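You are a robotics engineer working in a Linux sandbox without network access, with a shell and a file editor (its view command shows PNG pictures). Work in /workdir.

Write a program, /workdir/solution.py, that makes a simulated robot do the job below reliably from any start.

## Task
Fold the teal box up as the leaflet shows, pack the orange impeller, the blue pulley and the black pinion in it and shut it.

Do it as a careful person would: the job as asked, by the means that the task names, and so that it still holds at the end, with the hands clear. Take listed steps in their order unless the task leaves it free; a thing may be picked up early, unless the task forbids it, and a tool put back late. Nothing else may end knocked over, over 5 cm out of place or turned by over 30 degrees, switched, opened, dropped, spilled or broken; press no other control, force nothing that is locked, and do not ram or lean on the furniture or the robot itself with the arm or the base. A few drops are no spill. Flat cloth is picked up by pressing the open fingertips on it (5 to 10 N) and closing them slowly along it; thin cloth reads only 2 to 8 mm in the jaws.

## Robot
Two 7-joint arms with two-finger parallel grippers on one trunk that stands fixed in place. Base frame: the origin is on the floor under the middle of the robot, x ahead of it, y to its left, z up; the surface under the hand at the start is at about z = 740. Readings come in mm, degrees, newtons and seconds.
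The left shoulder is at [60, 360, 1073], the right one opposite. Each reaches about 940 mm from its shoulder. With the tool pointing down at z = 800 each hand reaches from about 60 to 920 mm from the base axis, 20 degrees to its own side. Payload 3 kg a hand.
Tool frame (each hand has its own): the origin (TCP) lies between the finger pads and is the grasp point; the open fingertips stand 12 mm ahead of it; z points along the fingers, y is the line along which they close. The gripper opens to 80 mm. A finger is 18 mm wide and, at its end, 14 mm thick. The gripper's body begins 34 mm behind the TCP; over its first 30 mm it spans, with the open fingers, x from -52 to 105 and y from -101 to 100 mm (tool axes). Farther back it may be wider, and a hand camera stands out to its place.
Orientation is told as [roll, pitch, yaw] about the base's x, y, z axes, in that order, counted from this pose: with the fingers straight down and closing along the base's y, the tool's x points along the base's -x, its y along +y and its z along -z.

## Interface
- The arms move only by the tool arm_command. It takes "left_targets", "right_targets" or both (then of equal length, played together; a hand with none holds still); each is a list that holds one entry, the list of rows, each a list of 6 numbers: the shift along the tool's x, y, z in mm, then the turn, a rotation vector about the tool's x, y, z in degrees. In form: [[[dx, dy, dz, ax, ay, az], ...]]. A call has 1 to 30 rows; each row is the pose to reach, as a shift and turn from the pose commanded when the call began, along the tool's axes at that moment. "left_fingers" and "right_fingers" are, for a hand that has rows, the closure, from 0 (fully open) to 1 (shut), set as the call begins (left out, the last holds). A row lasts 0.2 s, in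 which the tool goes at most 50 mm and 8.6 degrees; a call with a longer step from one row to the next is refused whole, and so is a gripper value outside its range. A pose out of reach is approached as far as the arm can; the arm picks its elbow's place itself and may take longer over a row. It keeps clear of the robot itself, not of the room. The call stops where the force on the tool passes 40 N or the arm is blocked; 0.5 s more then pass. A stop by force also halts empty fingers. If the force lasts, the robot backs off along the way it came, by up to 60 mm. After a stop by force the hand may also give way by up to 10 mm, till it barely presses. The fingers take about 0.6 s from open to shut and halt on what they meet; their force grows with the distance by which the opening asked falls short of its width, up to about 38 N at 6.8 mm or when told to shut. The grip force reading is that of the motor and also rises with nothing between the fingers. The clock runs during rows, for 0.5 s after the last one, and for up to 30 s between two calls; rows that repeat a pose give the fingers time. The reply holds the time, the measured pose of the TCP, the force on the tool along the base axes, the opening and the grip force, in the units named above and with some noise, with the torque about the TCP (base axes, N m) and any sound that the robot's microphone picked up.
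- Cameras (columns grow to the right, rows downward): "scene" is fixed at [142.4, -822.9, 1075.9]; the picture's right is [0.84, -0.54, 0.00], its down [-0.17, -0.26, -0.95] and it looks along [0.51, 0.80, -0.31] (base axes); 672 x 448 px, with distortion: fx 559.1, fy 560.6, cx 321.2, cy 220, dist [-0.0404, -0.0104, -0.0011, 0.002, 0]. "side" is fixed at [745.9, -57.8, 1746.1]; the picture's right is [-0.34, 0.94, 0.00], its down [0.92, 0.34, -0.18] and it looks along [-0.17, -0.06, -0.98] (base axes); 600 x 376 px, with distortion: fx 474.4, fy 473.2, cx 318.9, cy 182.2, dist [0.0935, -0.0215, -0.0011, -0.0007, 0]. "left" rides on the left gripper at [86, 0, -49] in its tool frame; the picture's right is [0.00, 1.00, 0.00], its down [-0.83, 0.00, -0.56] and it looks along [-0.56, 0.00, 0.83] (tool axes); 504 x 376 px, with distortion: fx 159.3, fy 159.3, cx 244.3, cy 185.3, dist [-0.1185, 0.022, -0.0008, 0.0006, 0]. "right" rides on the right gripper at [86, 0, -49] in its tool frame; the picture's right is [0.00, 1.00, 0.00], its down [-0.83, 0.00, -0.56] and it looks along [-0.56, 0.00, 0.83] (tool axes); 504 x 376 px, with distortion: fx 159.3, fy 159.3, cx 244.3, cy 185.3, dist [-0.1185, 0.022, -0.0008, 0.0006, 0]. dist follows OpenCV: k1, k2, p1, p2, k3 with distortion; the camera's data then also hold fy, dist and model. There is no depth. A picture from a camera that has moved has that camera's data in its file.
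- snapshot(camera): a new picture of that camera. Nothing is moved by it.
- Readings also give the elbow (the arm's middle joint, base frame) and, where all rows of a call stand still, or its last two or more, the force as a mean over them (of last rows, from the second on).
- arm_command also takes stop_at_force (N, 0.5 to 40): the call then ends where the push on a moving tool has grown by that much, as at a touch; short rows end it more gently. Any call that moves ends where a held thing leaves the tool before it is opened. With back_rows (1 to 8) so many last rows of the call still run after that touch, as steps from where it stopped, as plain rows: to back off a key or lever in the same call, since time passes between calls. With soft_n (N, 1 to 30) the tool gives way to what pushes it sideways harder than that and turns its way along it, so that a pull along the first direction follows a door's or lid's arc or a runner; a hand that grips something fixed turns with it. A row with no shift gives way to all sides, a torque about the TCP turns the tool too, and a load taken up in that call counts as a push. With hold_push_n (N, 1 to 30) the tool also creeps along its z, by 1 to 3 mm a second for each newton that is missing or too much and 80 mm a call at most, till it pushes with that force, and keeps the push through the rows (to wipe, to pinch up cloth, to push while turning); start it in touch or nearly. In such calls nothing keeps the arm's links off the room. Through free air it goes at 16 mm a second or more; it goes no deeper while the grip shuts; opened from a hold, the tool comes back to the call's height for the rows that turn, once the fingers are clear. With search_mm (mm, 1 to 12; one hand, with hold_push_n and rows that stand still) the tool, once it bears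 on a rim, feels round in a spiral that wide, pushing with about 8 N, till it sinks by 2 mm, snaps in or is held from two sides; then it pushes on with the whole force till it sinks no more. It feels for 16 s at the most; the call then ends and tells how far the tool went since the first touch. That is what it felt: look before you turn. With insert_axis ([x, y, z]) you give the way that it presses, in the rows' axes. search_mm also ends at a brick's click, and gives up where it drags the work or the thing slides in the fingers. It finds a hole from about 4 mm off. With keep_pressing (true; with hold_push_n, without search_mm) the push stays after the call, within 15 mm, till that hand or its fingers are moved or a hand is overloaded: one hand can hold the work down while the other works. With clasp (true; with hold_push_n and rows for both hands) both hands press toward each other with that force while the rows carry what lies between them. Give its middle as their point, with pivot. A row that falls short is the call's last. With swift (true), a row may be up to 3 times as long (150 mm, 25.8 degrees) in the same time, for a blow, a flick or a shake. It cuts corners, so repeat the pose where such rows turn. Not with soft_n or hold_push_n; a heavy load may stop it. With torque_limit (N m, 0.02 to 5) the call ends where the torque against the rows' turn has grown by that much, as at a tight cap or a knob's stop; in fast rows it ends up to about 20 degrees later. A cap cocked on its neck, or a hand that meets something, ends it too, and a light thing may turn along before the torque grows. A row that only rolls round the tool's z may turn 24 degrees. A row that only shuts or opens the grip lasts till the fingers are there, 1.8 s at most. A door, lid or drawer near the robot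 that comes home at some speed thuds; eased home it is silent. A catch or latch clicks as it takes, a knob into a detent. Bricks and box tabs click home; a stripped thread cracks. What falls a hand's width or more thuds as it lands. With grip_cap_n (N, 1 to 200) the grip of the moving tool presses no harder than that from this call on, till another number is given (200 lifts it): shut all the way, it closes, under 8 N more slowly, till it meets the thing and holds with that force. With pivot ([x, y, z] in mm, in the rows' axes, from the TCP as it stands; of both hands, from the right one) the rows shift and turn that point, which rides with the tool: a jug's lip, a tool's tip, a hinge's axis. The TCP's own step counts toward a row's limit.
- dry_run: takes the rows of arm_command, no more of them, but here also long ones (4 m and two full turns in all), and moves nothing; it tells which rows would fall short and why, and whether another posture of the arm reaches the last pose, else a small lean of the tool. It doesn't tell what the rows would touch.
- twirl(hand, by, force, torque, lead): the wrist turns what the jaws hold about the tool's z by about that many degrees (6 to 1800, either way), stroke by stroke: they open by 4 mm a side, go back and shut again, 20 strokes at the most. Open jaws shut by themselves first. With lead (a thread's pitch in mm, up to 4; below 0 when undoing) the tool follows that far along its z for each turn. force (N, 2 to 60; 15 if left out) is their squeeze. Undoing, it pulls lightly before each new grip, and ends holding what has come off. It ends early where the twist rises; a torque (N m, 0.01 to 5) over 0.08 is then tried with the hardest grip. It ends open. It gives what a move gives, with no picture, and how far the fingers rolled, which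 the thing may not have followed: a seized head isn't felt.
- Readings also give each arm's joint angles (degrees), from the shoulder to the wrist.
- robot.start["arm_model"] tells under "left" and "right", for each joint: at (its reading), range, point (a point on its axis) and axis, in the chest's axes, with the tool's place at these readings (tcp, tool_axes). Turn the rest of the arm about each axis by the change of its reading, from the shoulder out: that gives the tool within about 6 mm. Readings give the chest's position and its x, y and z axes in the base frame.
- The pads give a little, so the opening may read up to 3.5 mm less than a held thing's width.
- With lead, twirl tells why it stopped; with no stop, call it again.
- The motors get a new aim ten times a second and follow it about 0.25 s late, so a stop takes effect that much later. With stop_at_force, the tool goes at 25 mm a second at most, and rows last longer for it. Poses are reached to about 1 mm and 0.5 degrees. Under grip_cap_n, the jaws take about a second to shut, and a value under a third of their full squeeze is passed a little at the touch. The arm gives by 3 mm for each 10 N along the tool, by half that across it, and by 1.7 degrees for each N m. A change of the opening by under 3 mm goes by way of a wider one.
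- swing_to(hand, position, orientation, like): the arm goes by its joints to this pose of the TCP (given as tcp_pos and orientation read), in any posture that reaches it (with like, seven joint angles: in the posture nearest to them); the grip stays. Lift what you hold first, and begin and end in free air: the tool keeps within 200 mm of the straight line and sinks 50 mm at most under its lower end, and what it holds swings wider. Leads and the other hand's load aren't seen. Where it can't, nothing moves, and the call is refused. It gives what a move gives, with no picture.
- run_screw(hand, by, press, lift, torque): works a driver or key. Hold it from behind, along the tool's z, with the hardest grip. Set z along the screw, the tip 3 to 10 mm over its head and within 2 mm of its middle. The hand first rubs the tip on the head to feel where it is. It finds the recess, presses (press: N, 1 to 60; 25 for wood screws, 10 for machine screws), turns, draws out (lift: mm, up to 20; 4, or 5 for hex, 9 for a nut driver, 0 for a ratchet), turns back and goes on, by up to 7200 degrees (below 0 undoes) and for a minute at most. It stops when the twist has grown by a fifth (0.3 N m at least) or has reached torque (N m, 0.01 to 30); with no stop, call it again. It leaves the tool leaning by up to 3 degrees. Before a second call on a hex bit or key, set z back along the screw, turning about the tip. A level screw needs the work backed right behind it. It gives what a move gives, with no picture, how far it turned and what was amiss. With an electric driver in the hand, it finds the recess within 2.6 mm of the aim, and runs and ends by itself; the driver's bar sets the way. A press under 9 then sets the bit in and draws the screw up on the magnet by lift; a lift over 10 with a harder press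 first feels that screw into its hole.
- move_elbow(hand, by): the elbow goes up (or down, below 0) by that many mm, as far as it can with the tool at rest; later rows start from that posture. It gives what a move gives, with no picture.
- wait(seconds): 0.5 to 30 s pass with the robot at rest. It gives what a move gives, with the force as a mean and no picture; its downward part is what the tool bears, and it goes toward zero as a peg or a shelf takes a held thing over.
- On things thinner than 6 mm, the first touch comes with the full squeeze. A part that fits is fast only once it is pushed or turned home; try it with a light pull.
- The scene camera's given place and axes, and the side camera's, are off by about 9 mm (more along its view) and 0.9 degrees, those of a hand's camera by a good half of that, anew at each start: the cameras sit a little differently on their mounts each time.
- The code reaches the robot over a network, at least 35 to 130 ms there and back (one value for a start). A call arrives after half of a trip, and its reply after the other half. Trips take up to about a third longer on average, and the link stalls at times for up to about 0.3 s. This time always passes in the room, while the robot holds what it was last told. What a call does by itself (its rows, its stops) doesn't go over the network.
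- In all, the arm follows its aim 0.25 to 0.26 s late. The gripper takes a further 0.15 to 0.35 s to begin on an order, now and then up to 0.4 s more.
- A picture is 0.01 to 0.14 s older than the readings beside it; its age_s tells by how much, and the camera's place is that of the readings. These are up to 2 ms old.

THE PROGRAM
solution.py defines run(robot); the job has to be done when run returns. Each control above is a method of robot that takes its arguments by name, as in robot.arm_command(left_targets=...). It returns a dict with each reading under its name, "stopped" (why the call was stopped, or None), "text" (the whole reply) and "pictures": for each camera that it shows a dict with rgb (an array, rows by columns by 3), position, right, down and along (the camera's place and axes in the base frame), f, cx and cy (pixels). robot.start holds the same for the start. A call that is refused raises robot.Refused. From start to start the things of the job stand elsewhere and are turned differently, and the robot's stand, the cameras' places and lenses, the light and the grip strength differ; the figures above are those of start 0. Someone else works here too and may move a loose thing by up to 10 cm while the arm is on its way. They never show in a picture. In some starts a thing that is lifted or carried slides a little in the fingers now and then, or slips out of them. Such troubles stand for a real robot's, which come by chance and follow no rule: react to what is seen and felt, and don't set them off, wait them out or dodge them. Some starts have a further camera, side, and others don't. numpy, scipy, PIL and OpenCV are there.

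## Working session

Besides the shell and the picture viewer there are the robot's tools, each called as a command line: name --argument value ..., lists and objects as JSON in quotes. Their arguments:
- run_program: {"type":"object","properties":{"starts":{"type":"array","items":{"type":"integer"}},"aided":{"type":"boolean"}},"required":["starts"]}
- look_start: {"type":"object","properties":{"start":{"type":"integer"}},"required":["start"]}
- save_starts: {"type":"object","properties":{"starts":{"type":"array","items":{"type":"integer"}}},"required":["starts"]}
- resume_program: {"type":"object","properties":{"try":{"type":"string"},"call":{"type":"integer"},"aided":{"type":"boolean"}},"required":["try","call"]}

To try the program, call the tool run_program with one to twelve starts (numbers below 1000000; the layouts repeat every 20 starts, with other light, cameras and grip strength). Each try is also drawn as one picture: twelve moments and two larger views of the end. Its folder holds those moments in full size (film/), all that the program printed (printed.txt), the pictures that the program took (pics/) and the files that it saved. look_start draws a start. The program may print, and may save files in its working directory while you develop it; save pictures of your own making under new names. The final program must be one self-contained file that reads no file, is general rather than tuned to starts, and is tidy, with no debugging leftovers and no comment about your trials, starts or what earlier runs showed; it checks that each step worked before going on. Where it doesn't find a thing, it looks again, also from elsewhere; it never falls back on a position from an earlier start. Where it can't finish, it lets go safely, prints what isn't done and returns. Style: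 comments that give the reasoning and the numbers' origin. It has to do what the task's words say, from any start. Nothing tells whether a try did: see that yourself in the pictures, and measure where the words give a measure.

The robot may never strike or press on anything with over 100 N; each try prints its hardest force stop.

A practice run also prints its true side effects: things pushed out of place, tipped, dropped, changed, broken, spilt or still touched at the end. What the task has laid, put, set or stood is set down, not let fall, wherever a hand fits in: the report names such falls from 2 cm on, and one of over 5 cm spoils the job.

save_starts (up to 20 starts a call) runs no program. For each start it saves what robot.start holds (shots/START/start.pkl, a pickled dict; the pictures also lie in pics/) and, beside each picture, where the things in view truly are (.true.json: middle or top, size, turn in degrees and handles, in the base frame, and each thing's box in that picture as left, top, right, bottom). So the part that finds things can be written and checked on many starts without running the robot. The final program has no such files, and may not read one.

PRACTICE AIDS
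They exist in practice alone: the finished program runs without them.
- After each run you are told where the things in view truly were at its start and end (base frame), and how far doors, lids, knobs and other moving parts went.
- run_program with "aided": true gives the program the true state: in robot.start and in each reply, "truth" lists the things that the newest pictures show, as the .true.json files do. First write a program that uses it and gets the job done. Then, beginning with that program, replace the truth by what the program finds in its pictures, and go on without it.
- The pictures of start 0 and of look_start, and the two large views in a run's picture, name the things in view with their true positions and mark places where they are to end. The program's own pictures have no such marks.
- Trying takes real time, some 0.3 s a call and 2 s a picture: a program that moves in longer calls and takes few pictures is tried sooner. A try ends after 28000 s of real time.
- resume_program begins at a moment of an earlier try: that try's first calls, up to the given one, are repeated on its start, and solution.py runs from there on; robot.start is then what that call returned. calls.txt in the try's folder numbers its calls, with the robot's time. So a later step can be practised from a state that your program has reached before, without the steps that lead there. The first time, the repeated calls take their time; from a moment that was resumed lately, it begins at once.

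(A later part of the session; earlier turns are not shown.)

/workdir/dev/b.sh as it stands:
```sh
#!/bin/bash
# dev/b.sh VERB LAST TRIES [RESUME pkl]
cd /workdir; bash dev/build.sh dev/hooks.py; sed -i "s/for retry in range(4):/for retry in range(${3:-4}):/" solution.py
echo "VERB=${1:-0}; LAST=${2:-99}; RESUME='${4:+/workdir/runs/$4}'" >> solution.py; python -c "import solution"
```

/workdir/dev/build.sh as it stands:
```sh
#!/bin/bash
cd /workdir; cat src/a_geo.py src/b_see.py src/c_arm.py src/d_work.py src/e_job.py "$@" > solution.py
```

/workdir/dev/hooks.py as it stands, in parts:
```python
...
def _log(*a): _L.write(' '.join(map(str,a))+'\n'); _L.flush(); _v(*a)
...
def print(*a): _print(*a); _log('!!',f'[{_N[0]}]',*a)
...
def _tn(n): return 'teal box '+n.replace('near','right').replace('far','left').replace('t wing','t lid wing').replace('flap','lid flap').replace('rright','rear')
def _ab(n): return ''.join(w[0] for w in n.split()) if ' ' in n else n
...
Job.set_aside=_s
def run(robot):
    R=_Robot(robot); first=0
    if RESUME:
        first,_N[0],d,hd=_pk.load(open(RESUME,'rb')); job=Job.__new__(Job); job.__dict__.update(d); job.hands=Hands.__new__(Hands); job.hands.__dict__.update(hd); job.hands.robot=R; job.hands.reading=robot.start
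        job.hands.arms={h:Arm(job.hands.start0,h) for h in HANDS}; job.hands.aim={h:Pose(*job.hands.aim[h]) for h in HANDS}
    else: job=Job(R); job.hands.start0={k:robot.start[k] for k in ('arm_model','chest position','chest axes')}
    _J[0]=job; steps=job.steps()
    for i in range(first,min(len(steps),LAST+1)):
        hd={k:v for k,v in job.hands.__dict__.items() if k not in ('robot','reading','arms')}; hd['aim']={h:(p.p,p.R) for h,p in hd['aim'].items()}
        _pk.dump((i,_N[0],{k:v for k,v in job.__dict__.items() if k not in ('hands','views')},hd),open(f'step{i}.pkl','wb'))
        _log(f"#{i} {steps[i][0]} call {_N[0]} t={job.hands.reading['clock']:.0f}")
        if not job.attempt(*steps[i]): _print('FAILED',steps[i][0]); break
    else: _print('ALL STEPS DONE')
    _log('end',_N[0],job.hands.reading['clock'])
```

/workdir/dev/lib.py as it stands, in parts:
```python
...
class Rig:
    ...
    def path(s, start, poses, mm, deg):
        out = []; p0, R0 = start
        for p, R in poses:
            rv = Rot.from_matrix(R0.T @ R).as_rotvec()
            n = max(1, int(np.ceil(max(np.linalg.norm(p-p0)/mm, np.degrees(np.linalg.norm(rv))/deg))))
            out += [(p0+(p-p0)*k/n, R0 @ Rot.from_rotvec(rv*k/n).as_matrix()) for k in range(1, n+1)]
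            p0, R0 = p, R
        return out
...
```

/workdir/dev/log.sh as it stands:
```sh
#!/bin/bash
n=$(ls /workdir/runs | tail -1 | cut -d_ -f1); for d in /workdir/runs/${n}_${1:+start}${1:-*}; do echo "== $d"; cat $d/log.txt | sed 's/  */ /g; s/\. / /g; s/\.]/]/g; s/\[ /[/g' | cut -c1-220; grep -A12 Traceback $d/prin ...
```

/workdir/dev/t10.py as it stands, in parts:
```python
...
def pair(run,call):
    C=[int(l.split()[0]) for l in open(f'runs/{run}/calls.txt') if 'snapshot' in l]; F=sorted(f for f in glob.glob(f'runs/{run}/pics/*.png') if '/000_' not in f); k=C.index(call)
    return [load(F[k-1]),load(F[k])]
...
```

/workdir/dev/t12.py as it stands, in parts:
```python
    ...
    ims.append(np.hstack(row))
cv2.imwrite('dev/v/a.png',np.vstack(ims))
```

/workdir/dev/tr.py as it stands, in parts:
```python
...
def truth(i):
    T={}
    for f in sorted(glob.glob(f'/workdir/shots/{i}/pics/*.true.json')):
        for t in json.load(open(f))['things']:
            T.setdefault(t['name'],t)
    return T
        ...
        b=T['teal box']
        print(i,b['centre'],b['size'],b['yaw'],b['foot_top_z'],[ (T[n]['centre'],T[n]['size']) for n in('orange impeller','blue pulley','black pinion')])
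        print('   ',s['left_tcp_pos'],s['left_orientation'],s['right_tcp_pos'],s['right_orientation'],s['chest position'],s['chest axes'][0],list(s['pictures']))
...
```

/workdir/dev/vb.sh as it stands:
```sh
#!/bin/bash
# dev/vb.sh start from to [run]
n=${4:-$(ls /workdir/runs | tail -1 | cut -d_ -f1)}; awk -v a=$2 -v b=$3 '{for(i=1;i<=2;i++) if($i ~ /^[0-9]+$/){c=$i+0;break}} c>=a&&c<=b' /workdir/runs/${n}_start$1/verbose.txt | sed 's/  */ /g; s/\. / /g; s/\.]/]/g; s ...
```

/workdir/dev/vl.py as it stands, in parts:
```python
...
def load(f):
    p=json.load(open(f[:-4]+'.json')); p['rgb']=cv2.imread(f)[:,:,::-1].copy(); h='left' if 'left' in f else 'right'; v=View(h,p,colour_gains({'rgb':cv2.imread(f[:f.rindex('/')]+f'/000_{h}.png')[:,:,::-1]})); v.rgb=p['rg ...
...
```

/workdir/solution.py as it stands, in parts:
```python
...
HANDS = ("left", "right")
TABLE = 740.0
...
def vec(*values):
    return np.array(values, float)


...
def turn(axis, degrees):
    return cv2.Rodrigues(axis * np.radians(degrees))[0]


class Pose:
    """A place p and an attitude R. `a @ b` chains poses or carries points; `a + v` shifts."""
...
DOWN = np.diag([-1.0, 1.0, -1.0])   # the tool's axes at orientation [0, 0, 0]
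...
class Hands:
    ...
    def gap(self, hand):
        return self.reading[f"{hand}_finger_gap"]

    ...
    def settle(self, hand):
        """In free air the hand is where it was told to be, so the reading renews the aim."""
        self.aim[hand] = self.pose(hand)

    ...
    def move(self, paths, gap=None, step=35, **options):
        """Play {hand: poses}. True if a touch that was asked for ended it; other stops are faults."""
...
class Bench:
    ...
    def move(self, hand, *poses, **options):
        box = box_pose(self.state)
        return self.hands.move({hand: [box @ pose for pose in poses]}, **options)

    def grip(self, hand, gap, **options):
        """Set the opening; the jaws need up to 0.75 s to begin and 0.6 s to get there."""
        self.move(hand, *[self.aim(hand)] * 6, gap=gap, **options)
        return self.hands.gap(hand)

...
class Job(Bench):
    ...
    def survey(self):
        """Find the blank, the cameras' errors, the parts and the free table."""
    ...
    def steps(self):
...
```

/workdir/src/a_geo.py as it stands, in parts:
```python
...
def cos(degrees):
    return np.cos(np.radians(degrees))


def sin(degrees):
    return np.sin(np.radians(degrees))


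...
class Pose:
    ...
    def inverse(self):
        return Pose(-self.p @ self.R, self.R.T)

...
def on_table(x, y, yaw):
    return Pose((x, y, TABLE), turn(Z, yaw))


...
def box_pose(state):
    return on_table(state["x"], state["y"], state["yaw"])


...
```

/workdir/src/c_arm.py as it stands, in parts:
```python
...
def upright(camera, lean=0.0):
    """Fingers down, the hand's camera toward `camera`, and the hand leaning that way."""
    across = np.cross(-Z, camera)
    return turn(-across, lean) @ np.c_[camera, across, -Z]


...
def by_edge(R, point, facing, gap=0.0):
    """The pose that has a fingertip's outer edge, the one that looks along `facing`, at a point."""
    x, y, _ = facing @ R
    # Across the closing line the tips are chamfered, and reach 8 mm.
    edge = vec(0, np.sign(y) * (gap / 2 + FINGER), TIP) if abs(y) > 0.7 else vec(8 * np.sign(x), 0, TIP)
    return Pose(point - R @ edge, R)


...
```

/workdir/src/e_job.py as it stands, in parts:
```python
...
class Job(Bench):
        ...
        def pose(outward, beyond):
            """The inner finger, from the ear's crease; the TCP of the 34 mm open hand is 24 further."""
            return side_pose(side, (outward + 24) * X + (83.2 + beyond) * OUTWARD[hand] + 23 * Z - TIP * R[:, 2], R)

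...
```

```bash
cd /workdir; bash dev/vb.sh 100 45 52; echo; bash dev/vb.sh 100 327 338; echo; bash dev/vb.sh 106 212 216; bash dev/vb.sh 106 235 238; echo; bash dev/log.sh 110 | grep -B3 -A3 '!!' | cut -c1-120; python - <<'E'
import pickle,glob
for r in ['056_start2']+[f'057_start{k}' for k in (100,101,109,110,113,115)]:
    S=pickle.load(open(f'runs/{r}/looks.pkl','rb'))
    print(r,[(c,T['teal box right side']['now'],T['teal box left side']['now']) for c,st,T in S if 60<T.get('teal box front wall',{}).get('now',0)<85])
E
```

```text
 room 46 15 30
 look 46 644,-148,155 mv1 err -0,1,-0 n 167 | 
 47 l 1 [152.6 -67.5 90.7] F [-1 0 0] g 0.0 
 48 l 15 S [152.3 -67.8 19.2] F [0 0 -1] g 0.0 
 49 l 4 S [153.1 -67.7 12.6] F [1 0 1] g 0.0 touch 
 50 l 9 S [144.3 -68 13.7] F [0 1 -1] g 0.0 touch 
 STOP 51 stopped in row 3 (right hand): the force on the tool passed its limit at 40 N (the readings are from after the
 51 l 9 HKI [142 -68.2 13.5] F [0 1 0] g 0.0 touch 
!! [51] Trying to fold the near side: stopped in row 3 (right hand): the force on the tool passed its limit at 40 N (the readings are from after the stop); the commanded pose is now the measured one
 52 l 6 G [142.5 -68.6 13.1] F [3 -1 -1] g 19.8 
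 room 46 15 30

 327 r 9 HKI [-0.7 302.1 16.8] F [5 1 26] g 75.5 
 look 329 549,-57,178 mv2 err 1,-2,-0 n 190 | 
 330 l 1 [140.9 202.8 89.1] F [1 0 -1] g 0.0 
 331 l 14 S [140.9 203.9 19.4] F [0 -1 0] g 0.0 
 332 l 4 S [141 203.3 12.7] F [0 1 1] g 0.0 
 333 l 9 S [132.9 203.8 13.1] F [-1 0 1] g 0.0 touch 
 334 l 9 HKI [114.1 204.1 13.1] F [3 1 2] g 0.0 nw=-5
 335 l 8 HKI [56.8 203.2 46.3] F [0 0 0] g 0.0 nw=-1
 336 l 2 [84.7 203.3 46.5] F [0 0 1] g 0.0 
 look 338 555,-57,177 mv6 err 1,-1,-0 n 130 nw~-2 | 
!! [338] Trying to fold the near wing: the near wing didn't come up

 look 213 520,-72,179 mv1 err -0,0,0 n 194 | 
 214 r 4 [82.7 60.5 55.9] F [0 1 0] g 2.6 ns=82
 215 l 1 [10.5 -236.9 91 ] F [0 0 0] g 36.5 
 216 l 16 S [9.7 -236.6 30.1] F [0 0 2] g 36.5 touch 
!! [216] Trying to fold the front: something is in the left hand's way
 look 235 523,-71,179 mv2 err -0,0,0 n 190 | 
 236 r 4 [83.5 62.5 56 ] F [0 0 -1] g 2.9 ns=83
 237 l 1 [9.9 -236.7 88.8] F [0 0 0] g 36.7 
 STOP 238 stopped in row 14 (left hand): the force on the tool passed its limit at 40 N (the readings are from after the
 238 l 15 S [9.2 -237 30 ] F [0 0 0] g 36.8 touch 
!! [238] Trying to fold the front: stopped in row 14 (left hand): the force on the tool passed its limit at 40 N (the readings are from after the stop); the commanded pose is now the measured one

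 look 55 596,-50,188 mv5 err -0,2,0 n 80 ns~16 | 
 look 65 595,-51,188 mv2 err 1,1,0 n 323 ns~78 nfe~-19 nbe~-18 | 
#2 fold the far side call 65 t=109
!! [96] Trying to fold the far side: the finger has missed the far side's edge
 look 103 473,-52,182 mv4 err 0,2,-1 n 331 fw~-2 wt~3 iw~4 bw~-0 lid~0 flap~2 ns~78 nw~6 nfe~-18 nbe~-17 fs~7 fw~2 ffe~1
 look 127 473,-52,183 mv2 err 1,1,0 n 91 fs~27 | 
 look 137 473,-51,183 mv1 err 0,2,0 n 309 fs~75 ffe~-10 fbe~-10 | 
--
#12 pack the impeller call 394 t=635
#13 pack the pinion call 409 t=660
#14 pack the pulley call 425 t=690
!! [441] Trying to pack the pulley: the pulley isn't in the box
 look 447 486,-57,181 mv1 err 1,1,-0 n 325 fw~91 wt~78 iw~99 bw~17 lid~-1 flap~75 ns~89 nw~91 nfe~88 nbe~92 fs~88 fw~47 
!! [456] Trying to pack the pulley: something is in the left hand's way
end 459 748.5
056_start2 [(236, 88.2, 76.7)]
057_start100 [(257, 90.2, 76.0), (298, 92.0, 75.1)]
057_start101 [(217, 88.1, 75.5), (269, 88.3, 74.8)]
057_start109 [(232, 88.4, 75.5), (273, 88.0, 75.9)]
057_start110 [(254, 88.3, 74.9)]
057_start113 [(216, 88.3, 74.8), (257, 88.3, 74.9)]
057_start115 [(240, 88.2, 74.7), (281, 88.3, 74.3)]
```

```bash
cd /workdir; bash dev/vb.sh 110 92 96; echo; bash dev/vb.sh 110 429 441; echo; bash dev/vb.sh 101 241 254;  python - <<'E'
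import pickle,sys,numpy as np
sys.path.insert(0,'.')
for k in (1,2,7):
    i,n,d,hd=pickle.load(open(f'runs/057_start106/step{k}.pkl','rb')); print(k,{a:b.round() for a,b in d['parts'].items()})
E
```

```text
 look 92 477,-53,181 mv1 err 1,-0,-0 n 117 | 
 93 l 1 [-152.3 -68.2 87.8] F [0 -1 0] g 0.0 
 94 l 14 S [-153.5 -67.5 20.4] F [1 0 1] g 0.0 
 95 l 4 S [-152.1 -67.9 13 ] F [-1 -1 0] g 0.0 
 96 l 9 S [-143.9 -67.8 14.2] F [-3 0 0] g 0.0 
!! [96] Trying to fold the far side: the finger has missed the far side's edge

 430 l 14 [-103.2 -255.7 84.4] F [0 0 0] g 79.8 
 432 l 1 [-103.6 -258.8 84.4] F [0 0 0] g 79.8 
 433 l 13 S [-102.9 -258.8 20.6] F [0 0 0] g 79.8 
 434 l 6 [-103.1 -259.1 20.9] F [1 0 0] g 43.6 
 435 l 2 [-102.3 -259.4 32.3] F [-1 0 0] g 43.6 
 436 l 20 [1.4 -38.8 80.6] F [0 0 0] g 43.6 
 437 l 20 S [1.1 -38.9 24 ] F [0 1 1] g 43.6 touch 
 438 l 6 [1.1 -38.9 23.9] F [0 -1 -1] g 56.3 
 439 l 3 [1.2 -38.5 85.2] F [1 0 -1] g 56.3 
 440 l 13 [-61 0.9 128.2] F [1 0 0] g 56.3 
!! [441] Trying to pack the pulley: the pulley isn't in the box

 241 l 14 [-75.5 -234.9 84.1] F [0 -1 -1] g 79.4 
 243 l 1 [-79.1 -234.6 84.1] F [0 0 0] g 79.4 
 244 l 13 S [-79.4 -235 20.2] F [0 0 0] g 79.4 
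 245 l 6 [-79 -234.6 20.1] F [0 1 0] g 43.2 
 246 l 2 [-79 -234.8 31.9] F [-1 0 -1] g 43.2 
 247 l 4 [-110.4 -235.7 31.7] F [-1 -1 0] g 43.2 
 248 l 5 S [-109.5 -235.8 20 ] F [0 0 0] g 43.2 touch 
 249 l 6 [-109.5 -235.8 20.1] F [0 -2 1] g 56.3 
 250 l 3 [-109.7 -235.8 79.5] F [0 0 0] g 56.3 
 251 l 14 [-36.1 -198.5 170.9] F [0 0 0] g 56.3 
 to [532 188 740]
 252 r 8 [87.6 62.9 90.3] F [-1 0 0] g 49.6 
 253 l 13 [9.9 -236.9 89.3] F [-1 -1 0] g 36.9 
1 {'impeller': array([725., 136., 740.]), 'pinion': array([725., 137., 740.]), 'pulley': array([420.,  29., 740.])}
2 {'impeller': array([725., 137., 740.]), 'pinion': array([857.,  58., 740.]), 'pulley': array([608., 172., 740.])}
7 {'impeller': array([725., 139., 740.]), 'pinion': array([858.,  58., 740.]), 'pulley': array([604., 171., 740.])}
```

```bash
cd /workdir; python - <<'E'
import sys; sys.path.insert(0,'dev')
from tr import *
for i in (1,2,10): T=truth(i); print({k:T[k]['size'] for k in ('orange impeller','black pinion','blue pulley')})
import glob,cv2,numpy as np
r='057_start110'; C=[int(l.split()[0]) for l in open(f'runs/{r}/calls.txt') if 'snapshot' in l]; F=sorted(f for f in glob.glob(f'runs/{r}/pics/*.png') if '/000_' not in f)
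ims=[cv2.resize(cv2.imread(F[C.index(c)])[90:290,120:380],None,fx=2,fy=2,interpolation=cv2.INTER_CUBIC) for c in (431,441,446)]
cv2.imwrite('dev/v/a.png',np.hstack(ims))
E
```

```text
{'orange impeller': [52.0, 52.0, 24.0], 'black pinion': [52.0, 52.0, 26.0], 'blue pulley': [46.0, 46.0, 27.0]}
{'orange impeller': [52.0, 52.0, 24.0], 'black pinion': [52.0, 52.0, 26.0], 'blue pulley': [46.0, 46.0, 27.0]}
{'orange impeller': [52.0, 52.0, 24.0], 'black pinion': [52.0, 52.0, 26.0], 'blue pulley': [46.0, 46.0, 27.0]}
```

View /workdir/dev/v/a.png

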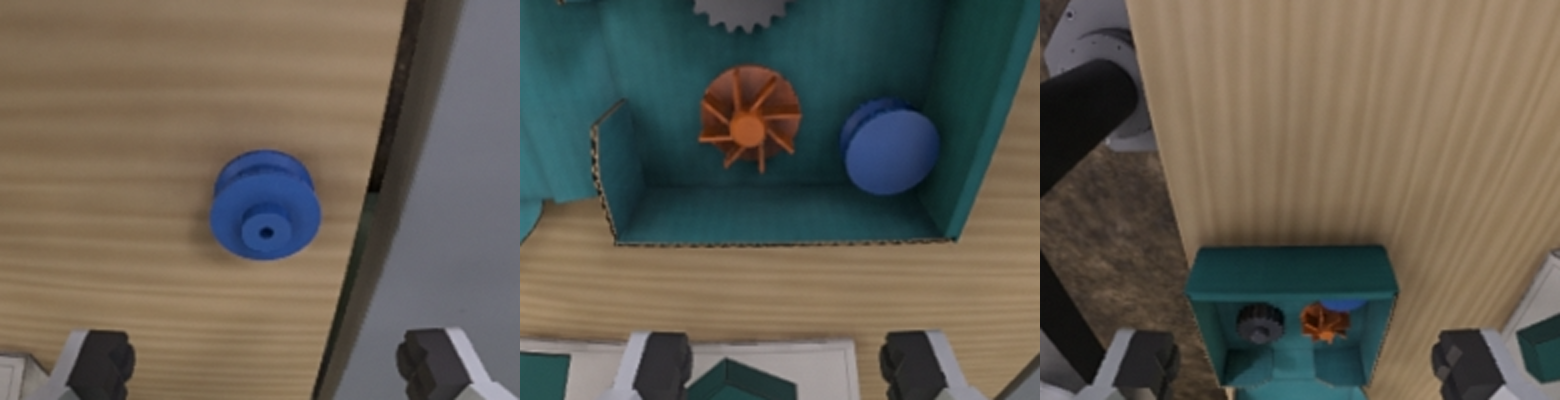

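```bash
cd /workdir; python - <<'E'
s=open('dev/hooks.py').read()
s=s.replace("def run(robot):\n    R=_Robot","def setup(robot):\n    R=_Robot").replace("    _J[0]=job; steps=job.steps()\n","    _J[0]=job; return job,first\ndef run(robot):\n    job,first=setup(robot); steps=job.steps()\n")
s+='''
def tru(J,h='left'):
    J.hands.robot.snapshot(camera=h); return _T
def allang(*N): return ' '.join(f"{_ab(n)}={_T[_tn(n)]['now']:.1f}" for n in N)
def at_look(J,run,call):
    S=_pk.load(open(f'/workdir/runs/{run}/looks.pkl','rb')); J.state=dict([s for s in S if s[0]<=call][-1][1]); _N[0]=call; _T.update([s for s in S if s[0]<=call][-1][2])
    for h in HANDS: J.hands.settle(h)
'''
open('dev/hooks.py','w').write(s)
E
cat > dev/x.sh <<'E'
#!/bin/bash
# dev/x.sh EXP.py [RESUME pkl]
cd /workdir; bash dev/b.sh 0 99 1 $2; cat $1 >> solution.py; python -c "import solution"
E
cat > dev/x1.py <<'E'
def run(robot):
    J,_=setup(robot); J.survey(); H=J.hands; n='blue pulley'
    for cap,hgt in ((200,20),(15,20),(8,20),(200,15),(200,24)):
        out=[]
        for k in range(6):
            c=vec(*_T[n]['centre']); R=turn(Z,17*k-30)@DOWN; g=Pose((c[0]+(k%3-1)*2,c[1]+(k%2*2-1)*2,TABLE+hgt),R)
            if abs(c[2]-753)>2: _log('pulley odd',c); return
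            H.move({'left':[g+45*Z,g+45*Z]},gap=80); H.settle('left'); H.move({'left':[g]},step=6)
            H.move({'left':[g]*8},gap=0,grip_cap_n=cap); gap=H.gap('left'); f=H.reading['left_grasp_force']
            H.move({'left':[g+12*Z]*2}); H.move({'left':[g+-2*Z]},step=3,stop_at_force=3)
            J.grip('left',56); H.settle('left'); H.move({'left':[g+10*Z]*2}); tru(J); c2=vec(*_T[n]['centre'])
            out.append(f"g{gap:.1f}/{f:.0f}N z{c2[2]-753:.0f}")
            if c2[2]>755:
                H.move({'left':[g+-4*Z]*2},step=4); H.move({'left':[g+10*Z]*2}); tru(J); out[-1]+=f" ->press z{_T[n]['centre'][2]-753:.0f}"
                if _T[n]['centre'][2]>755:
                    H.move({'left':[g,Pose(g.p,turn(Z,30)@R)+-2*Z,Pose(g.p,turn(Z,-30)@R)+-2*Z,g,g+10*Z]},gap=80); tru(J); out[-1]+=f" ->twist z{_T[n]['centre'][2]-753:.0f}"
        _log(cap,hgt,out)
E
bash dev/x.sh dev/x1.py
```

```text
(no output)
```

run_program --starts '[101]' --aided true

```text
start 101: the program ran to its end; ended at 34 s after 22 calls; force stops 0; side effects: order pulley is still touched; picture: runs/058_start101/film.png
truly, at the start (base frame, mm): teal box middle [450.0, -61.0, 742.0], turned -168.0 degrees; orange impeller middle [746.0, 129.0, 752.0], turned 30.0 degrees; teal box inside top [451.0, -63.0, 743.0], turned -168.0 degrees; blue pulley middle [499.0, 186.0, 753.0], turned 100.0 degrees; black pinion middle [607.0, 115.0, 753.0], turned -79.0 degrees; box leaflet middle [788.0, -185.0, 873.0], turned -85.0 degrees; teal box left lid wing middle [593.0, -258.0, 741.0], turned to 0.0 degrees (shut 90.0, open 0.0); teal box left back ear middle [579.0, -147.0, 742.0], turned to -0.0 degrees (shut 90.0, open 0.0); teal box inner wall middle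 [414.0, 105.0, 742.0], turned to 0.0 degrees (shut 90.0, open 0.0); teal box lid middle [497.0, -275.0, 741.0], turned to 0.1 degrees (shut 90.0, open 0.0); teal box back wall middle [474.0, -171.0, 742.0], turned to -0.1 degrees (shut 90.0, open 0.0); teal box left side middle [555.0, -38.0, 742.0], turned to -0.0 degrees (shut 90.0, open 0.0); teal box left front ear middle [531.0, 72.0, 742.0], turned to 0.0 degrees (shut 90.0, open 0.0); teal box wall top middle [420.0, 77.0, 742.0], turned to 0.0 degrees (shut 90.0, open 0.0); teal box front wall middle [426.0, 49.0, 742.0], turned to 0.0 degrees (shut 90.0, open 0.0); teal box lid flap middle [519.0, -375.0, 741.0], turned to -0.0 degrees (shut 90.0, open 0.0)
truly, at the end (base frame, mm): teal box middle [450.0, -61.0, 742.0], turned -168.0 degrees; orange impeller middle [746.0, 129.0, 752.0], turned 30.0 degrees; teal box inside top [451.0, -63.0, 743.0], turned -168.0 degrees; blue pulley middle [488.0, 167.0, 763.0], turned 99.0 degrees; black pinion middle [607.0, 115.0, 753.0], turned -79.0 degrees; teal box inner wall middle [414.0, 105.0, 742.0], turned to 0.0 degrees (shut 90.0, open 0.0); teal box left front ear middle [531.0, 72.0, 742.0], turned to 0.0 degrees (shut 90.0, open 0.0); teal box wall top middle [420.0, 77.0, 742.0], turned to 0.0 degrees (shut 90.0, open 0.0); teal box front wall middle [426.0, 49.0, 742.0], turned to 0.0 degrees (shut 90.0, open 0.0); teal box lid middle [497.0, -275.0, 741.0], turned to 0.1 degrees (shut 90.0, open 0.0); teal box right lid wing middle [404.0, -299.0, 741.0], turned to 0.0 degrees (shut 90.0, open 0.0); teal box lid flap middle [519.0, -375.0, 741.0], turned to -0.0 degrees (shut 90.0, open 0.0); teal box left lid wing middle [593.0, -258.0, 741.0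], turned to 0.0 degrees (shut 90.0, open 0.0); teal box back wall middle [474.0, -171.0, 742.0], turned to -0.1 degrees (shut 90.0, open 0.0); teal box right back ear middle [370.0, -193.0, 742.0], turned to -0.0 degrees (shut 90.0, open 0.0); teal box left side middle [555.0, -38.0, 742.0], turned to -0.0 degrees (shut 90.0, open 0.0)
truly, parts that move: teal box left lid wing turns from 90 (shut) to 0 (open) degrees: 0 at the start, 0 to 0 on the way, 0 at the end; teal box left back ear turns from 90 (shut) to 0 (open) degrees: -0 at the start, -0 to -0 on the way, -0 at the end; teal box inner wall turns from 90 (shut) to 0 (open) degrees: 0 at the start, 0 to 0 on the way, 0 at the end; teal box lid turns from 90 (shut) to 0 (open) degrees: 0.1 at the start, 0.1 to 0.1 on the way, 0.1 at the end; teal box back wall turns from 90 (shut) to 0 (open) degrees: -0.1 at the start, -0.1 to -0.1 on the way, -0.1 at the end; teal box left side turns from 90 (shut) to 0 (open) degrees: -0 at the start, -0 to -0 on the way, -0 at the end; teal box left front ear turns from 90 (shut) to 0 (open) degrees: 0 at the start, 0 to 0 on the way, 0 at the end; teal box wall top turns from 90 (shut) to 0 (open) degrees: 0 at the start, 0 to 0 on the way, 0 at the end
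```

```bash
cd /workdir; bash dev/log.sh
```

```text
== /workdir/runs/058_start101
pulley odd [488 167 763]
```

```bash
cd /workdir; bash dev/vb.sh 101 10 22; python - <<'E'
import glob,cv2,numpy as np
r='058_start101'; F=sorted(f for f in glob.glob(f'runs/{r}/pics/*left.png') if '/000_' not in f)
ims=[cv2.resize(cv2.imread(f)[170:330,130:360],None,fx=3,fy=3,interpolation=cv2.INTER_CUBIC) for f in (F[-3],F[-1])]
cv2.imwrite('dev/v/a.png',np.hstack(ims))
E
```

```text
 10 l 9 [-99 -228.3 65.5] F [0 0 0] g 80.0 
 11 l 8 [-99.5 -229 19.4] F [0 0 0] g 80.0 
 12 l 8 G [-99.3 -228.9 19.9] F [0 0 1] g 42.9 
 13 l 2 [-99.1 -229 31.1] F [-1 1 0] g 42.9 
 14 l 5 S [-99.2 -229.2 19.8] F [0 0 0] g 42.9 touch 
 15 l 6 [-99.2 -229.2 19.7] F [-1 -1 0] g 56.1 
 16 l 2 [-99.2 -229.2 30.4] F [1 1 -1] g 56.2 
 18 l 5 [-99.8 -227.8 19.5] F [2 -2 7] g 56.3 
 19 l 2 [-99.1 -228.4 30.1] F [0 0 0] g 56.0 
 21 l 18 [-98.7 -228.2 29.7] F [0 0 0] g 80.1 
pulley odd [488 167 763]
```

View /workdir/dev/v/a.png

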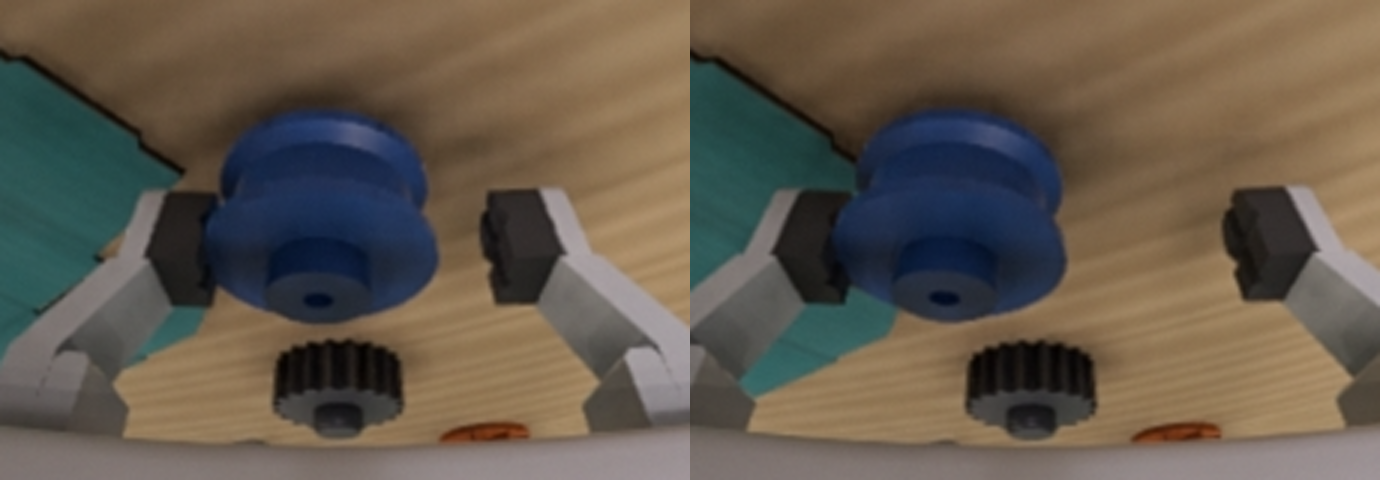

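```bash
cd /workdir; sed -i 's/((200,20),(15,20),(8,20),(200,15),(200,24))/((200,25),(15,25),(200,27),(200,23.5),(15,22),(15,20))/; s/for k in range(6)/for k in range(4)/' dev/x1.py; bash dev/x.sh dev/x1.py
```

```text
(no output)
```

run_program --starts '[101]' --aided true

```text
start 101: the program ran to its end; ended at 340 s after 201 calls; force stops 0; side effects: none; picture: runs/059_start101/film.png
truly, at the start (base frame, mm): teal box middle [450.0, -61.0, 742.0], turned -168.0 degrees; orange impeller middle [746.0, 129.0, 752.0], turned 30.0 degrees; teal box inside top [451.0, -63.0, 743.0], turned -168.0 degrees; blue pulley middle [499.0, 186.0, 753.0], turned 100.0 degrees; black pinion middle [607.0, 115.0, 753.0], turned -79.0 degrees; box leaflet middle [788.0, -185.0, 873.0], turned -85.0 degrees; teal box left lid wing middle [593.0, -258.0, 741.0], turned to 0.0 degrees (shut 90.0, open 0.0); teal box left back ear middle [579.0, -147.0, 742.0], turned to -0.0 degrees (shut 90.0, open 0.0); teal box inner wall middle [414.0, 105.0, 742.0], turned to 0.0 degrees (shut 90.0, open 0.0); teal box lid middle [497.0, -275.0, 741.0], turned to 0.1 degrees (shut 90.0, open 0.0); teal box back wall middle [474.0, -171.0, 742.0], turned to -0.1 degrees (shut 90.0, open 0.0); teal box left side middle [555.0, -38.0, 742.0], turned to -0.0 degrees (shut 90.0, open 0.0); teal box left front ear middle [531.0, 72.0, 742.0], turned to 0.0 degrees (shut 90.0, open 0.0); teal box wall top middle [420.0, 77.0, 742.0], turned to 0.0 degrees (shut 90.0, open 0.0); teal box front wall middle [426.0, 49.0, 742.0], turned to 0.0 degrees (shut 90.0, open 0.0); teal box lid flap middle [519.0, -375.0, 741.0], turned to -0.0 degrees (shut 90.0, open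 0.0)
truly, at the end (base frame, mm): teal box middle [450.0, -61.0, 742.0], turned -168.0 degrees; orange impeller middle [746.0, 129.0, 752.0], turned 30.0 degrees; teal box inside top [451.0, -63.0, 743.0], turned -168.0 degrees; blue pulley middle [487.0, 174.0, 753.0], turned 103.0 degrees; black pinion middle [607.0, 115.0, 753.0], turned -79.0 degrees; teal box inner wall middle [414.0, 105.0, 742.0], turned to 0.0 degrees (shut 90.0, open 0.0); teal box left front ear middle [531.0, 72.0, 742.0], turned to 0.0 degrees (shut 90.0, open 0.0); teal box wall top middle [420.0, 77.0, 742.0], turned to 0.0 degrees (shut 90.0, open 0.0); teal box front wall middle [426.0, 49.0, 742.0], turned to 0.0 degrees (shut 90.0, open 0.0); teal box lid middle [497.0, -275.0, 741.0], turned to 0.1 degrees (shut 90.0, open 0.0); teal box right lid wing middle [404.0, -299.0, 741.0], turned to 0.0 degrees (shut 90.0, open 0.0); teal box lid flap middle [519.0, -375.0, 741.0], turned to -0.0 degrees (shut 90.0, open 0.0); teal box right front ear middle [321.0, 26.0, 742.0], turned to 0.0 degrees (shut 90.0, open 0.0); teal box left lid wing middle [593.0, -258.0, 741.0], turned to 0.0 degrees (shut 90.0, open 0.0); teal box left side middle [555.0, -38.0, 742.0], turned to -0.0 degrees (shut 90.0, open 0.0); teal box back wall middle [474.0, -171.0, 742.0], turned to -0.1 degrees (shut 90.0, open 0.0)
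truly, parts that move: teal box left lid wing turns from 90 (shut) to 0 (open) degrees: 0 at the start, 0 to 0 on the way, 0 at the end; teal box left back ear turns from 90 (shut) to 0 (open) degrees: -0 at the start, -0 to -0 on the way, -0 at the end; teal box inner wall turns from 90 (shut) to 0 (open) degrees: 0 at the start, 0 to 0 on the way, 0 at the end; teal box lid turns from 90 (shut) to 0 (open) degrees: 0.1 at the start, 0.1 to 0.1 on the way, 0.1 at the end; teal box back wall turns from 90 (shut) to 0 (open) degrees: -0.1 at the start, -0.1 to -0.1 on the way, -0.1 at the end; teal box left side turns from 90 (shut) to 0 (open) degrees: -0 at the start, -0 to -0 on the way, -0 at the end; teal box left front ear turns from 90 (shut) to 0 (open) degrees: 0 at the start, 0 to 0 on the way, 0 at the end; teal box wall top turns from 90 (shut) to 0 (open) degrees: 0 at the start, 0 to 0 on the way, 0 at the end
```

```bash
cd /workdir; bash dev/log.sh
```

```text
== /workdir/runs/059_start101
200 25 ['g43.4/37N z0', 'g43.8/37N z0', 'g44.2/37N z0', 'g44.0/37N z0']
15 25 ['g44.8/12N z0', 'g44.4/13N z0', 'g44.3/12N z0', 'g44.3/12N z0']
200 27 ['g43.2/36N z0', 'g43.6/37N z0', 'g43.9/36N z0', 'g42.8/36N z0']
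200 23.5 ['g43.9/35N z0', 'g43.9/36N z0', 'g42.6/36N z0', 'g43.8/37N z0']
15 22 ['g44.4/14N z0', 'g44.5/13N z0', 'g44.6/12N z0', 'g44.3/14N z0']
15 20 ['g43.8/14N z0', 'g44.0/14N z0', 'g44.0/14N z0', 'g44.3/14N z0']
```

```bash
cd /workdir; cat > dev/x2.py <<'E'
def run(robot):
    J,_=setup(robot); at_look(J,'057_start109',232); H=J.hands
    def finger(y,z): return by_edge(upright(X),vec(10,y,z),Y,37)
    N=('front wall','wall top','inner wall','near side','far side','near front ear','far front ear')
    def rep(t):
        B=box_pose(J.state); b=_T['teal box']; Bt=on_table(*b['centre'][:2],b['yaw'])
        _log(t,(Bt.inverse()@H.pose('left').p).round(1),(B.R.T@H.reading['left_wrist_force']).round().astype(int),(B.R.T@H.reading['right_wrist_force']).round().astype(int),allang(*N))
    J.move('left',*(finger(-86.5+40*sin(a),55+38*cos(a)) for a in range(15,91,15)),finger(-42,55),step=10); rep('over')
    J.move('left',*[finger(-42,52),finger(-42,52),finger(-42,66),finger(-42,66)]*6,step=5); rep('rocked')
    for z in (56,54,52,51,50,49,48,47,46):
        J.move('left',*[finger(-42,z)]*3,step=4); rep(z)
        if H.reading['left_wrist_force'][2]>22: break
    tru(J); tru(J,'right')
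E
bash dev/x.sh dev/x2.py 057_start109/step7.pkl
```

```text
(no output)
```

resume_program --try "057_start109" --call 232 --aided true

```text
start 109: the program ran to its end; ended at 397 s after 14 calls; force stops 0; side effects: flat box inner is still touched; flat box right side is still touched; picture: runs/060_start109/film.png
truly, at the start (base frame, mm): teal box middle [648.0, -223.0, 742.0], turned -176.0 degrees; orange impeller middle [558.0, 130.0, 752.0], turned -9.0 degrees; teal box inside top [648.0, -225.0, 743.0], turned -176.0 degrees; blue pulley middle [799.0, 151.0, 753.0], turned 85.0 degrees; black pinion middle [624.0, 35.0, 753.0], turned -134.0 degrees; teal box right side middle [541.0, -230.0, 742.0], turned to -0.0 degrees (shut 90.0, open 0.0); teal box right back ear middle [548.0, -342.0, 742.0], turned to -0.0 degrees (shut 90.0, open 0.0); teal box right front ear middle [533.0, -118.0, 742.0], turned to 0.0 degrees (shut 90.0, open 0.0); teal box back wall middle [655.0, -335.0, 742.0], turned to -0.1 degrees (shut 90.0, open 0.0); teal box front wall middle [640.0, -111.0, 742.0], turned to 0.0 degrees (shut 90.0, open 0.0); teal box right lid wing middle [566.0, -452.0, 741.0], turned to 0.0 degrees (shut 90.0, open 0.0); teal box wall top middle [638.0, -82.0, 742.0], turned to 0.0 degrees (shut 90.0, open 0.0); teal box lid middle [662.0, -442.0, 741.0], turned to 0.1 degrees (shut 90.0, open 0.0); teal box inner wall middle [636.0, -54.0, 742.0], turned to 0.0 degrees (shut 90.0, open 0.0); teal box left side middle [755.0, -216.0, 742.0], turned to -0.0 degrees (shut 90.0, open 0.0); teal box left back ear middle [762.0, -328.0, 742.0], turned to -0.0 degrees (shut 90.0, open 0.0)
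truly, at the end (base frame, mm): teal box middle [518.0, -56.0, 741.0], turned 178.0 degrees; orange impeller middle [648.0, 160.0, 752.0], turned -9.0 degrees; teal box inside top [518.0, -57.0, 743.0], turned 178.0 degrees; blue pulley middle [799.0, 151.0, 753.0], turned 85.0 degrees; black pinion middle [714.0, 128.0, 753.0], turned -135.0 degrees; teal box wall top middle [521.0, 29.0, 792.0], turned to 93.2 degrees (shut 90.0, open 0.0); teal box inner wall middle [520.0, 1.0, 786.0], turned to 12.0 degrees (shut 90.0, open 0.0); teal box front wall middle [521.0, 32.0, 767.0], turned to 88.7 degrees (shut 90.0, open 0.0); teal box right back ear middle [462.0, -136.0, 767.0], turned to 91.8 degrees (shut 90.0, open 0.0); teal box right front ear middle [468.0, 29.0, 767.0], turned to 90.0 degrees (shut 90.0, open 0.0); teal box right side middle [436.0, -53.0, 767.0], turned to 89.3 degrees (shut 90.0, open 0.0); teal box left front ear middle [573.0, 25.0, 767.0], turned to 91.8 degrees (shut 90.0, open 0.0); teal box back wall middle [514.0, -168.0, 742.0], turned to 0.1 degrees (shut 90.0, open 0.0); teal box left side middle [600.0, -58.0, 767.0], turned to 89.5 degrees (shut 90.0, open 0.0); teal box left back ear middle [569.0, -139.0, 767.0], turned to 93.6 degrees (shut 90.0, open 0.0); teal box right lid wing middle [414.0, -275.0, 742.0], turned to 0.0 degrees (shut 90.0, open 0.0)
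truly, parts that move: teal box right side turns from 90 (shut) to 0 (open) degrees: -0 at the start, -0 to 150.2 on the way, 89.3 at the end; teal box right back ear turns from 90 (shut) to 0 (open) degrees: -0 at the start, -39 to 172 on the way, 91.8 at the end; teal box right front ear turns from 90 (shut) to 0 (open) degrees: 0 at the start, -39.1 to 150.2 on the way, 90 at the end; teal box back wall turns from 90 (shut) to 0 (open) degrees: -0.1 at the start, -0.5 to 0.2 on the way, 0.1 at the end; teal box front wall turns from 90 (shut) to 0 (open) degrees: 0 at the start, -0.1 to 90.6 on the way, 88.7 at the end; teal box right lid wing turns from 90 (shut) to 0 (open) degrees: 0 at the start, 0 to 0 on the way, 0 at the end; teal box wall top turns from 90 (shut) to 0 (open) degrees: 0 at the start, 0 to 93.2 on the way, 93.2 at the end; teal box lid turns from 90 (shut) to 0 (open) degrees: 0.1 at the start, -0.1 to 0.1 on the way, -0 at the end
```

```bash
cd /workdir; bash dev/log.sh; python - <<'E'
import glob,cv2,numpy as np,os
r=sorted(os.listdir('runs'))[-1]; F=sorted(f for f in glob.glob(f'runs/{r}/pics/*.png'))
ims=[cv2.resize(cv2.imread(f)[60:330,110:400],None,fx=2.5,fy=2.5,interpolation=cv2.INTER_CUBIC) for f in (F[-2],F[-1])]
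cv2.imwrite('dev/v/a.png',np.hstack(ims))
E
```

```text
== /workdir/runs/060_start109
over [8.5 -74.9 68 ] [1 -3 4] [-1 4 15] fw=90.6 wt=75.7 iw=13.2 ns=88.6 fs=86.6 nfe=90.2 ffe=105.7
rocked [9.7 -73.5 77.4] [0 -1 2] [1 5 18] fw=90.5 wt=70.0 iw=6.4 ns=88.2 fs=86.9 nfe=90.9 ffe=94.6
56 [10 -74.4 68.4] [-2 1 2] [1 1 15] fw=87.9 wt=80.9 iw=9.6 ns=88.3 fs=87.8 nfe=89.4 ffe=92.1
54 [9.7 -74.4 66.4] [-1 1 3] [1 2 13] fw=88.0 wt=83.6 iw=10.0 ns=88.5 fs=88.1 nfe=89.5 ffe=92.2
52 [10 -74.4 64.6] [-2 0 4] [0 1 12] fw=88.0 wt=86.5 iw=10.4 ns=88.7 fs=88.5 nfe=89.5 ffe=92.2
51 [9.9 -74.2 63.8] [-1 0 4] [1 1 13] fw=88.1 wt=87.5 iw=10.5 ns=88.8 fs=88.7 nfe=89.6 ffe=92.3
50 [9.9 -74 62.9] [0 0 4] [0 2 13] fw=88.3 wt=88.9 iw=10.6 ns=88.9 fs=89.0 nfe=89.8 ffe=92.4
49 [10 -74.2 61.7] [0 0 4] [-1 1 13] fw=88.4 wt=90.5 iw=11.0 ns=89.0 fs=89.1 nfe=89.8 ffe=91.9
48 [10 -73.9 60.9] [-1 -1 4] [-1 2 12] fw=88.5 wt=91.4 iw=11.2 ns=89.1 fs=89.2 nfe=89.8 ffe=91.9
47 [9.6 -74.2 60 ] [2 -1 4] [-1 1 12] fw=88.5 wt=92.2 iw=11.9 ns=89.2 fs=89.3 nfe=89.8 ffe=91.7
46 [10 -74.1 59.4] [-1 0 5] [-1 2 12] fw=88.7 wt=93.1 iw=12.0 ns=89.3 fs=89.5 nfe=90.0 ffe=91.8
```

View /workdir/dev/v/a.png

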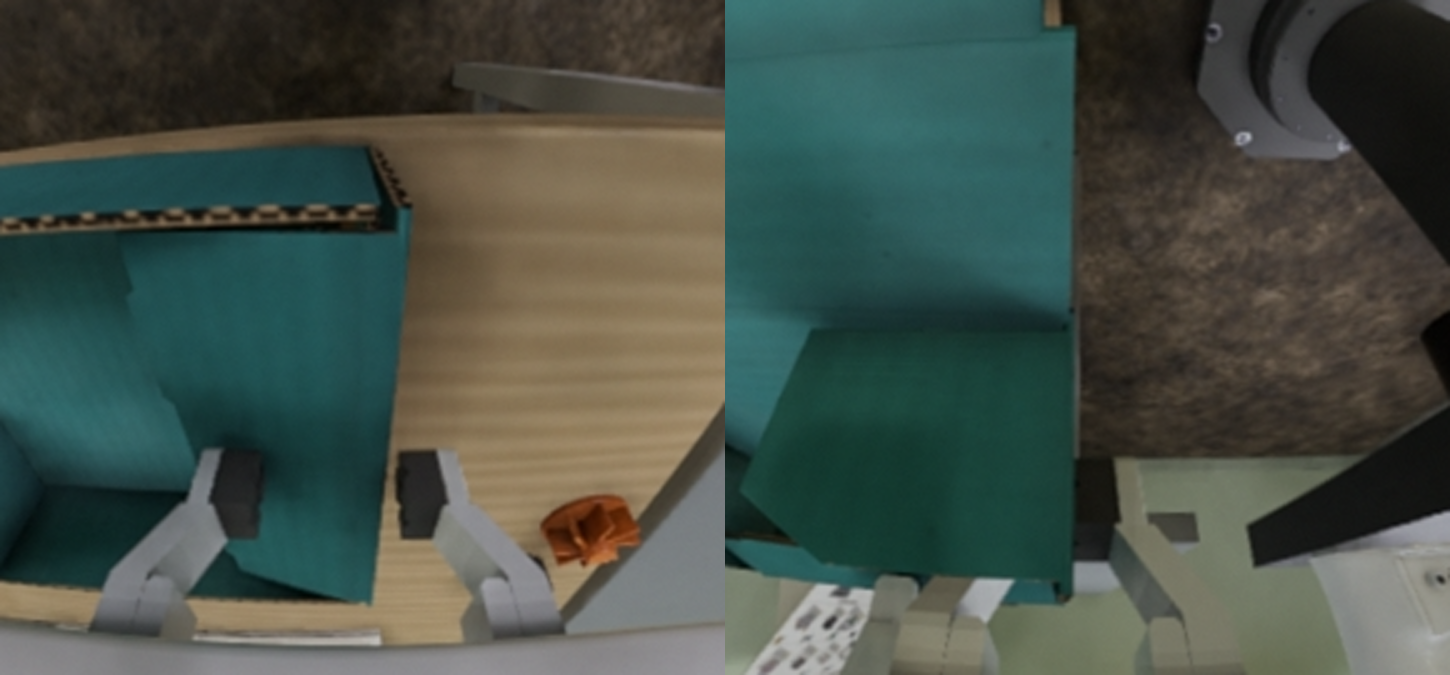

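```bash
cd /workdir; python - <<'E'
s=open('dev/x2.py').read()
s=s[:s.index("    for z in (56")]+'''    for k in range(3):
        t=J.move('left',finger(-42,20),step=4,stop_at_force=15); rep(t); _log(H.reading['text'].replace('\\n',' / ')[:420] if t else '')
        if not t: break
        if k==0: J.move('left',finger(-42,66),step=7)
'''
open('dev/x2.py','w').write(s)
E
bash dev/x.sh dev/x2.py 057_start109/step7.pkl
```

```text
(no output)
```

resume_program --try "057_start109" --call 232 --aided true

```text
start 109: the program ran to its end; ended at 388 s after 4 calls; force stops 0; side effects: flat box inner is still touched; flat box right side is still touched; picture: runs/061_start109/film.png
truly, at the start (base frame, mm): teal box middle [648.0, -223.0, 742.0], turned -176.0 degrees; orange impeller middle [558.0, 130.0, 752.0], turned -9.0 degrees; teal box inside top [648.0, -225.0, 743.0], turned -176.0 degrees; blue pulley middle [799.0, 151.0, 753.0], turned 85.0 degrees; black pinion middle [624.0, 35.0, 753.0], turned -134.0 degrees; teal box right side middle [541.0, -230.0, 742.0], turned to -0.0 degrees (shut 90.0, open 0.0); teal box right back ear middle [548.0, -342.0, 742.0], turned to -0.0 degrees (shut 90.0, open 0.0); teal box right front ear middle [533.0, -118.0, 742.0], turned to 0.0 degrees (shut 90.0, open 0.0); teal box back wall middle [655.0, -335.0, 742.0], turned to -0.1 degrees (shut 90.0, open 0.0); teal box front wall middle [640.0, -111.0, 742.0], turned to 0.0 degrees (shut 90.0, open 0.0); teal box right lid wing middle [566.0, -452.0, 741.0], turned to 0.0 degrees (shut 90.0, open 0.0); teal box wall top middle [638.0, -82.0, 742.0], turned to 0.0 degrees (shut 90.0, open 0.0); teal box lid middle [662.0,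 -442.0, 741.0], turned to 0.1 degrees (shut 90.0, open 0.0); teal box inner wall middle [636.0, -54.0, 742.0], turned to 0.0 degrees (shut 90.0, open 0.0); teal box left side middle [755.0, -216.0, 742.0], turned to -0.0 degrees (shut 90.0, open 0.0); teal box left back ear middle [762.0, -328.0, 742.0], turned to -0.0 degrees (shut 90.0, open 0.0)
truly, at the end (base frame, mm): teal box middle [518.0, -56.0, 742.0], turned 178.0 degrees; orange impeller middle [648.0, 160.0, 752.0], turned -9.0 degrees; teal box inside top [518.0, -57.0, 744.0], turned 178.0 degrees; blue pulley middle [799.0, 151.0, 753.0], turned 85.0 degrees; black pinion middle [714.0, 128.0, 753.0], turned -135.0 degrees; teal box inner wall middle [520.0, 9.0, 772.0], turned to 47.1 degrees (shut 90.0, open 0.0); teal box front wall middle [521.0, 31.0, 768.0], turned to 89.7 degrees (shut 90.0, open 0.0); teal box wall top middle [520.0, 28.0, 793.0], turned to 96.6 degrees (shut 90.0, open 0.0); teal box right back ear middle [462.0, -136.0, 767.0], turned to 91.8 degrees (shut 90.0, open 0.0); teal box right front ear middle [468.0, 30.0, 767.0], turned to 89.6 degrees (shut 90.0, open 0.0); teal box right side middle [436.0, -53.0, 767.0], turned to 89.8 degrees (shut 90.0, open 0.0); teal box left front ear middle [573.0, 25.0, 768.0], turned to 91.4 degrees (shut 90.0, open 0.0); teal box back wall middle [514.0, -168.0, 742.0], turned to 0.1 degrees (shut 90.0, open 0.0); teal box left side middle [599.0, -58.0, 769.0], turned to 90.2 degrees (shut 90.0, open 0.0); teal box left back ear middle [568.0, -139.0, 768.0], turned to 93.6 degrees (shut 90.0, open 0.0); teal box right lid wing middle [414.0, -275.0, 741.0], turned to 0.0 degrees (shut 90.0, open 0.0)
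truly, parts that move: teal box right side turns from 90 (shut) to 0 (open) degrees: -0 at the start, -0 to 89.8 on the way, 89.8 at the end; teal box right back ear turns from 90 (shut) to 0 (open) degrees: -0 at the start, -0 to 91.8 on the way, 91.8 at the end; teal box right front ear turns from 90 (shut) to 0 (open) degrees: 0 at the start, 0 to 91 on the way, 89.6 at the end; teal box back wall turns from 90 (shut) to 0 (open) degrees: -0.1 at the start, -0.1 to 0.1 on the way, 0.1 at the end; teal box front wall turns from 90 (shut) to 0 (open) degrees: 0 at the start, 0 to 90.6 on the way, 89.7 at the end; teal box right lid wing turns from 90 (shut) to 0 (open) degrees: 0 at the start, 0 to 0 on the way, 0 at the end; teal box wall top turns from 90 (shut) to 0 (open) degrees: 0 at the start, 0 to 96.6 on the way, 96.6 at the end; teal box lid turns from 90 (shut) to 0 (open) degrees: 0.1 at the start, 0.1 to 0.1 on the way, 0.1 at the end
```

```bash
cd /workdir; cat runs/$(ls runs | tail -1)/log.txt | sed 's/  */ /g'
```

```text
over [ 8.4 -75. 67.8] [ 1 -3 4] [-1 3 13] fw=90.6 wt=76.7 iw=12.3 ns=88.6 fs=86.9 nfe=90.1 ffe=104.1
rocked [ 9.5 -73.6 77.2] [ 2 -2 1] [ 1 3 14] fw=90.5 wt=70.4 iw=6.5 ns=88.2 fs=87.0 nfe=91.0 ffe=94.5
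False [ 10. -73.1 32.2] [0 2 3] [-2 2 11] fw=89.7 wt=96.6 iw=47.1 ns=89.8 fs=90.2 nfe=89.6 ffe=91.5
```

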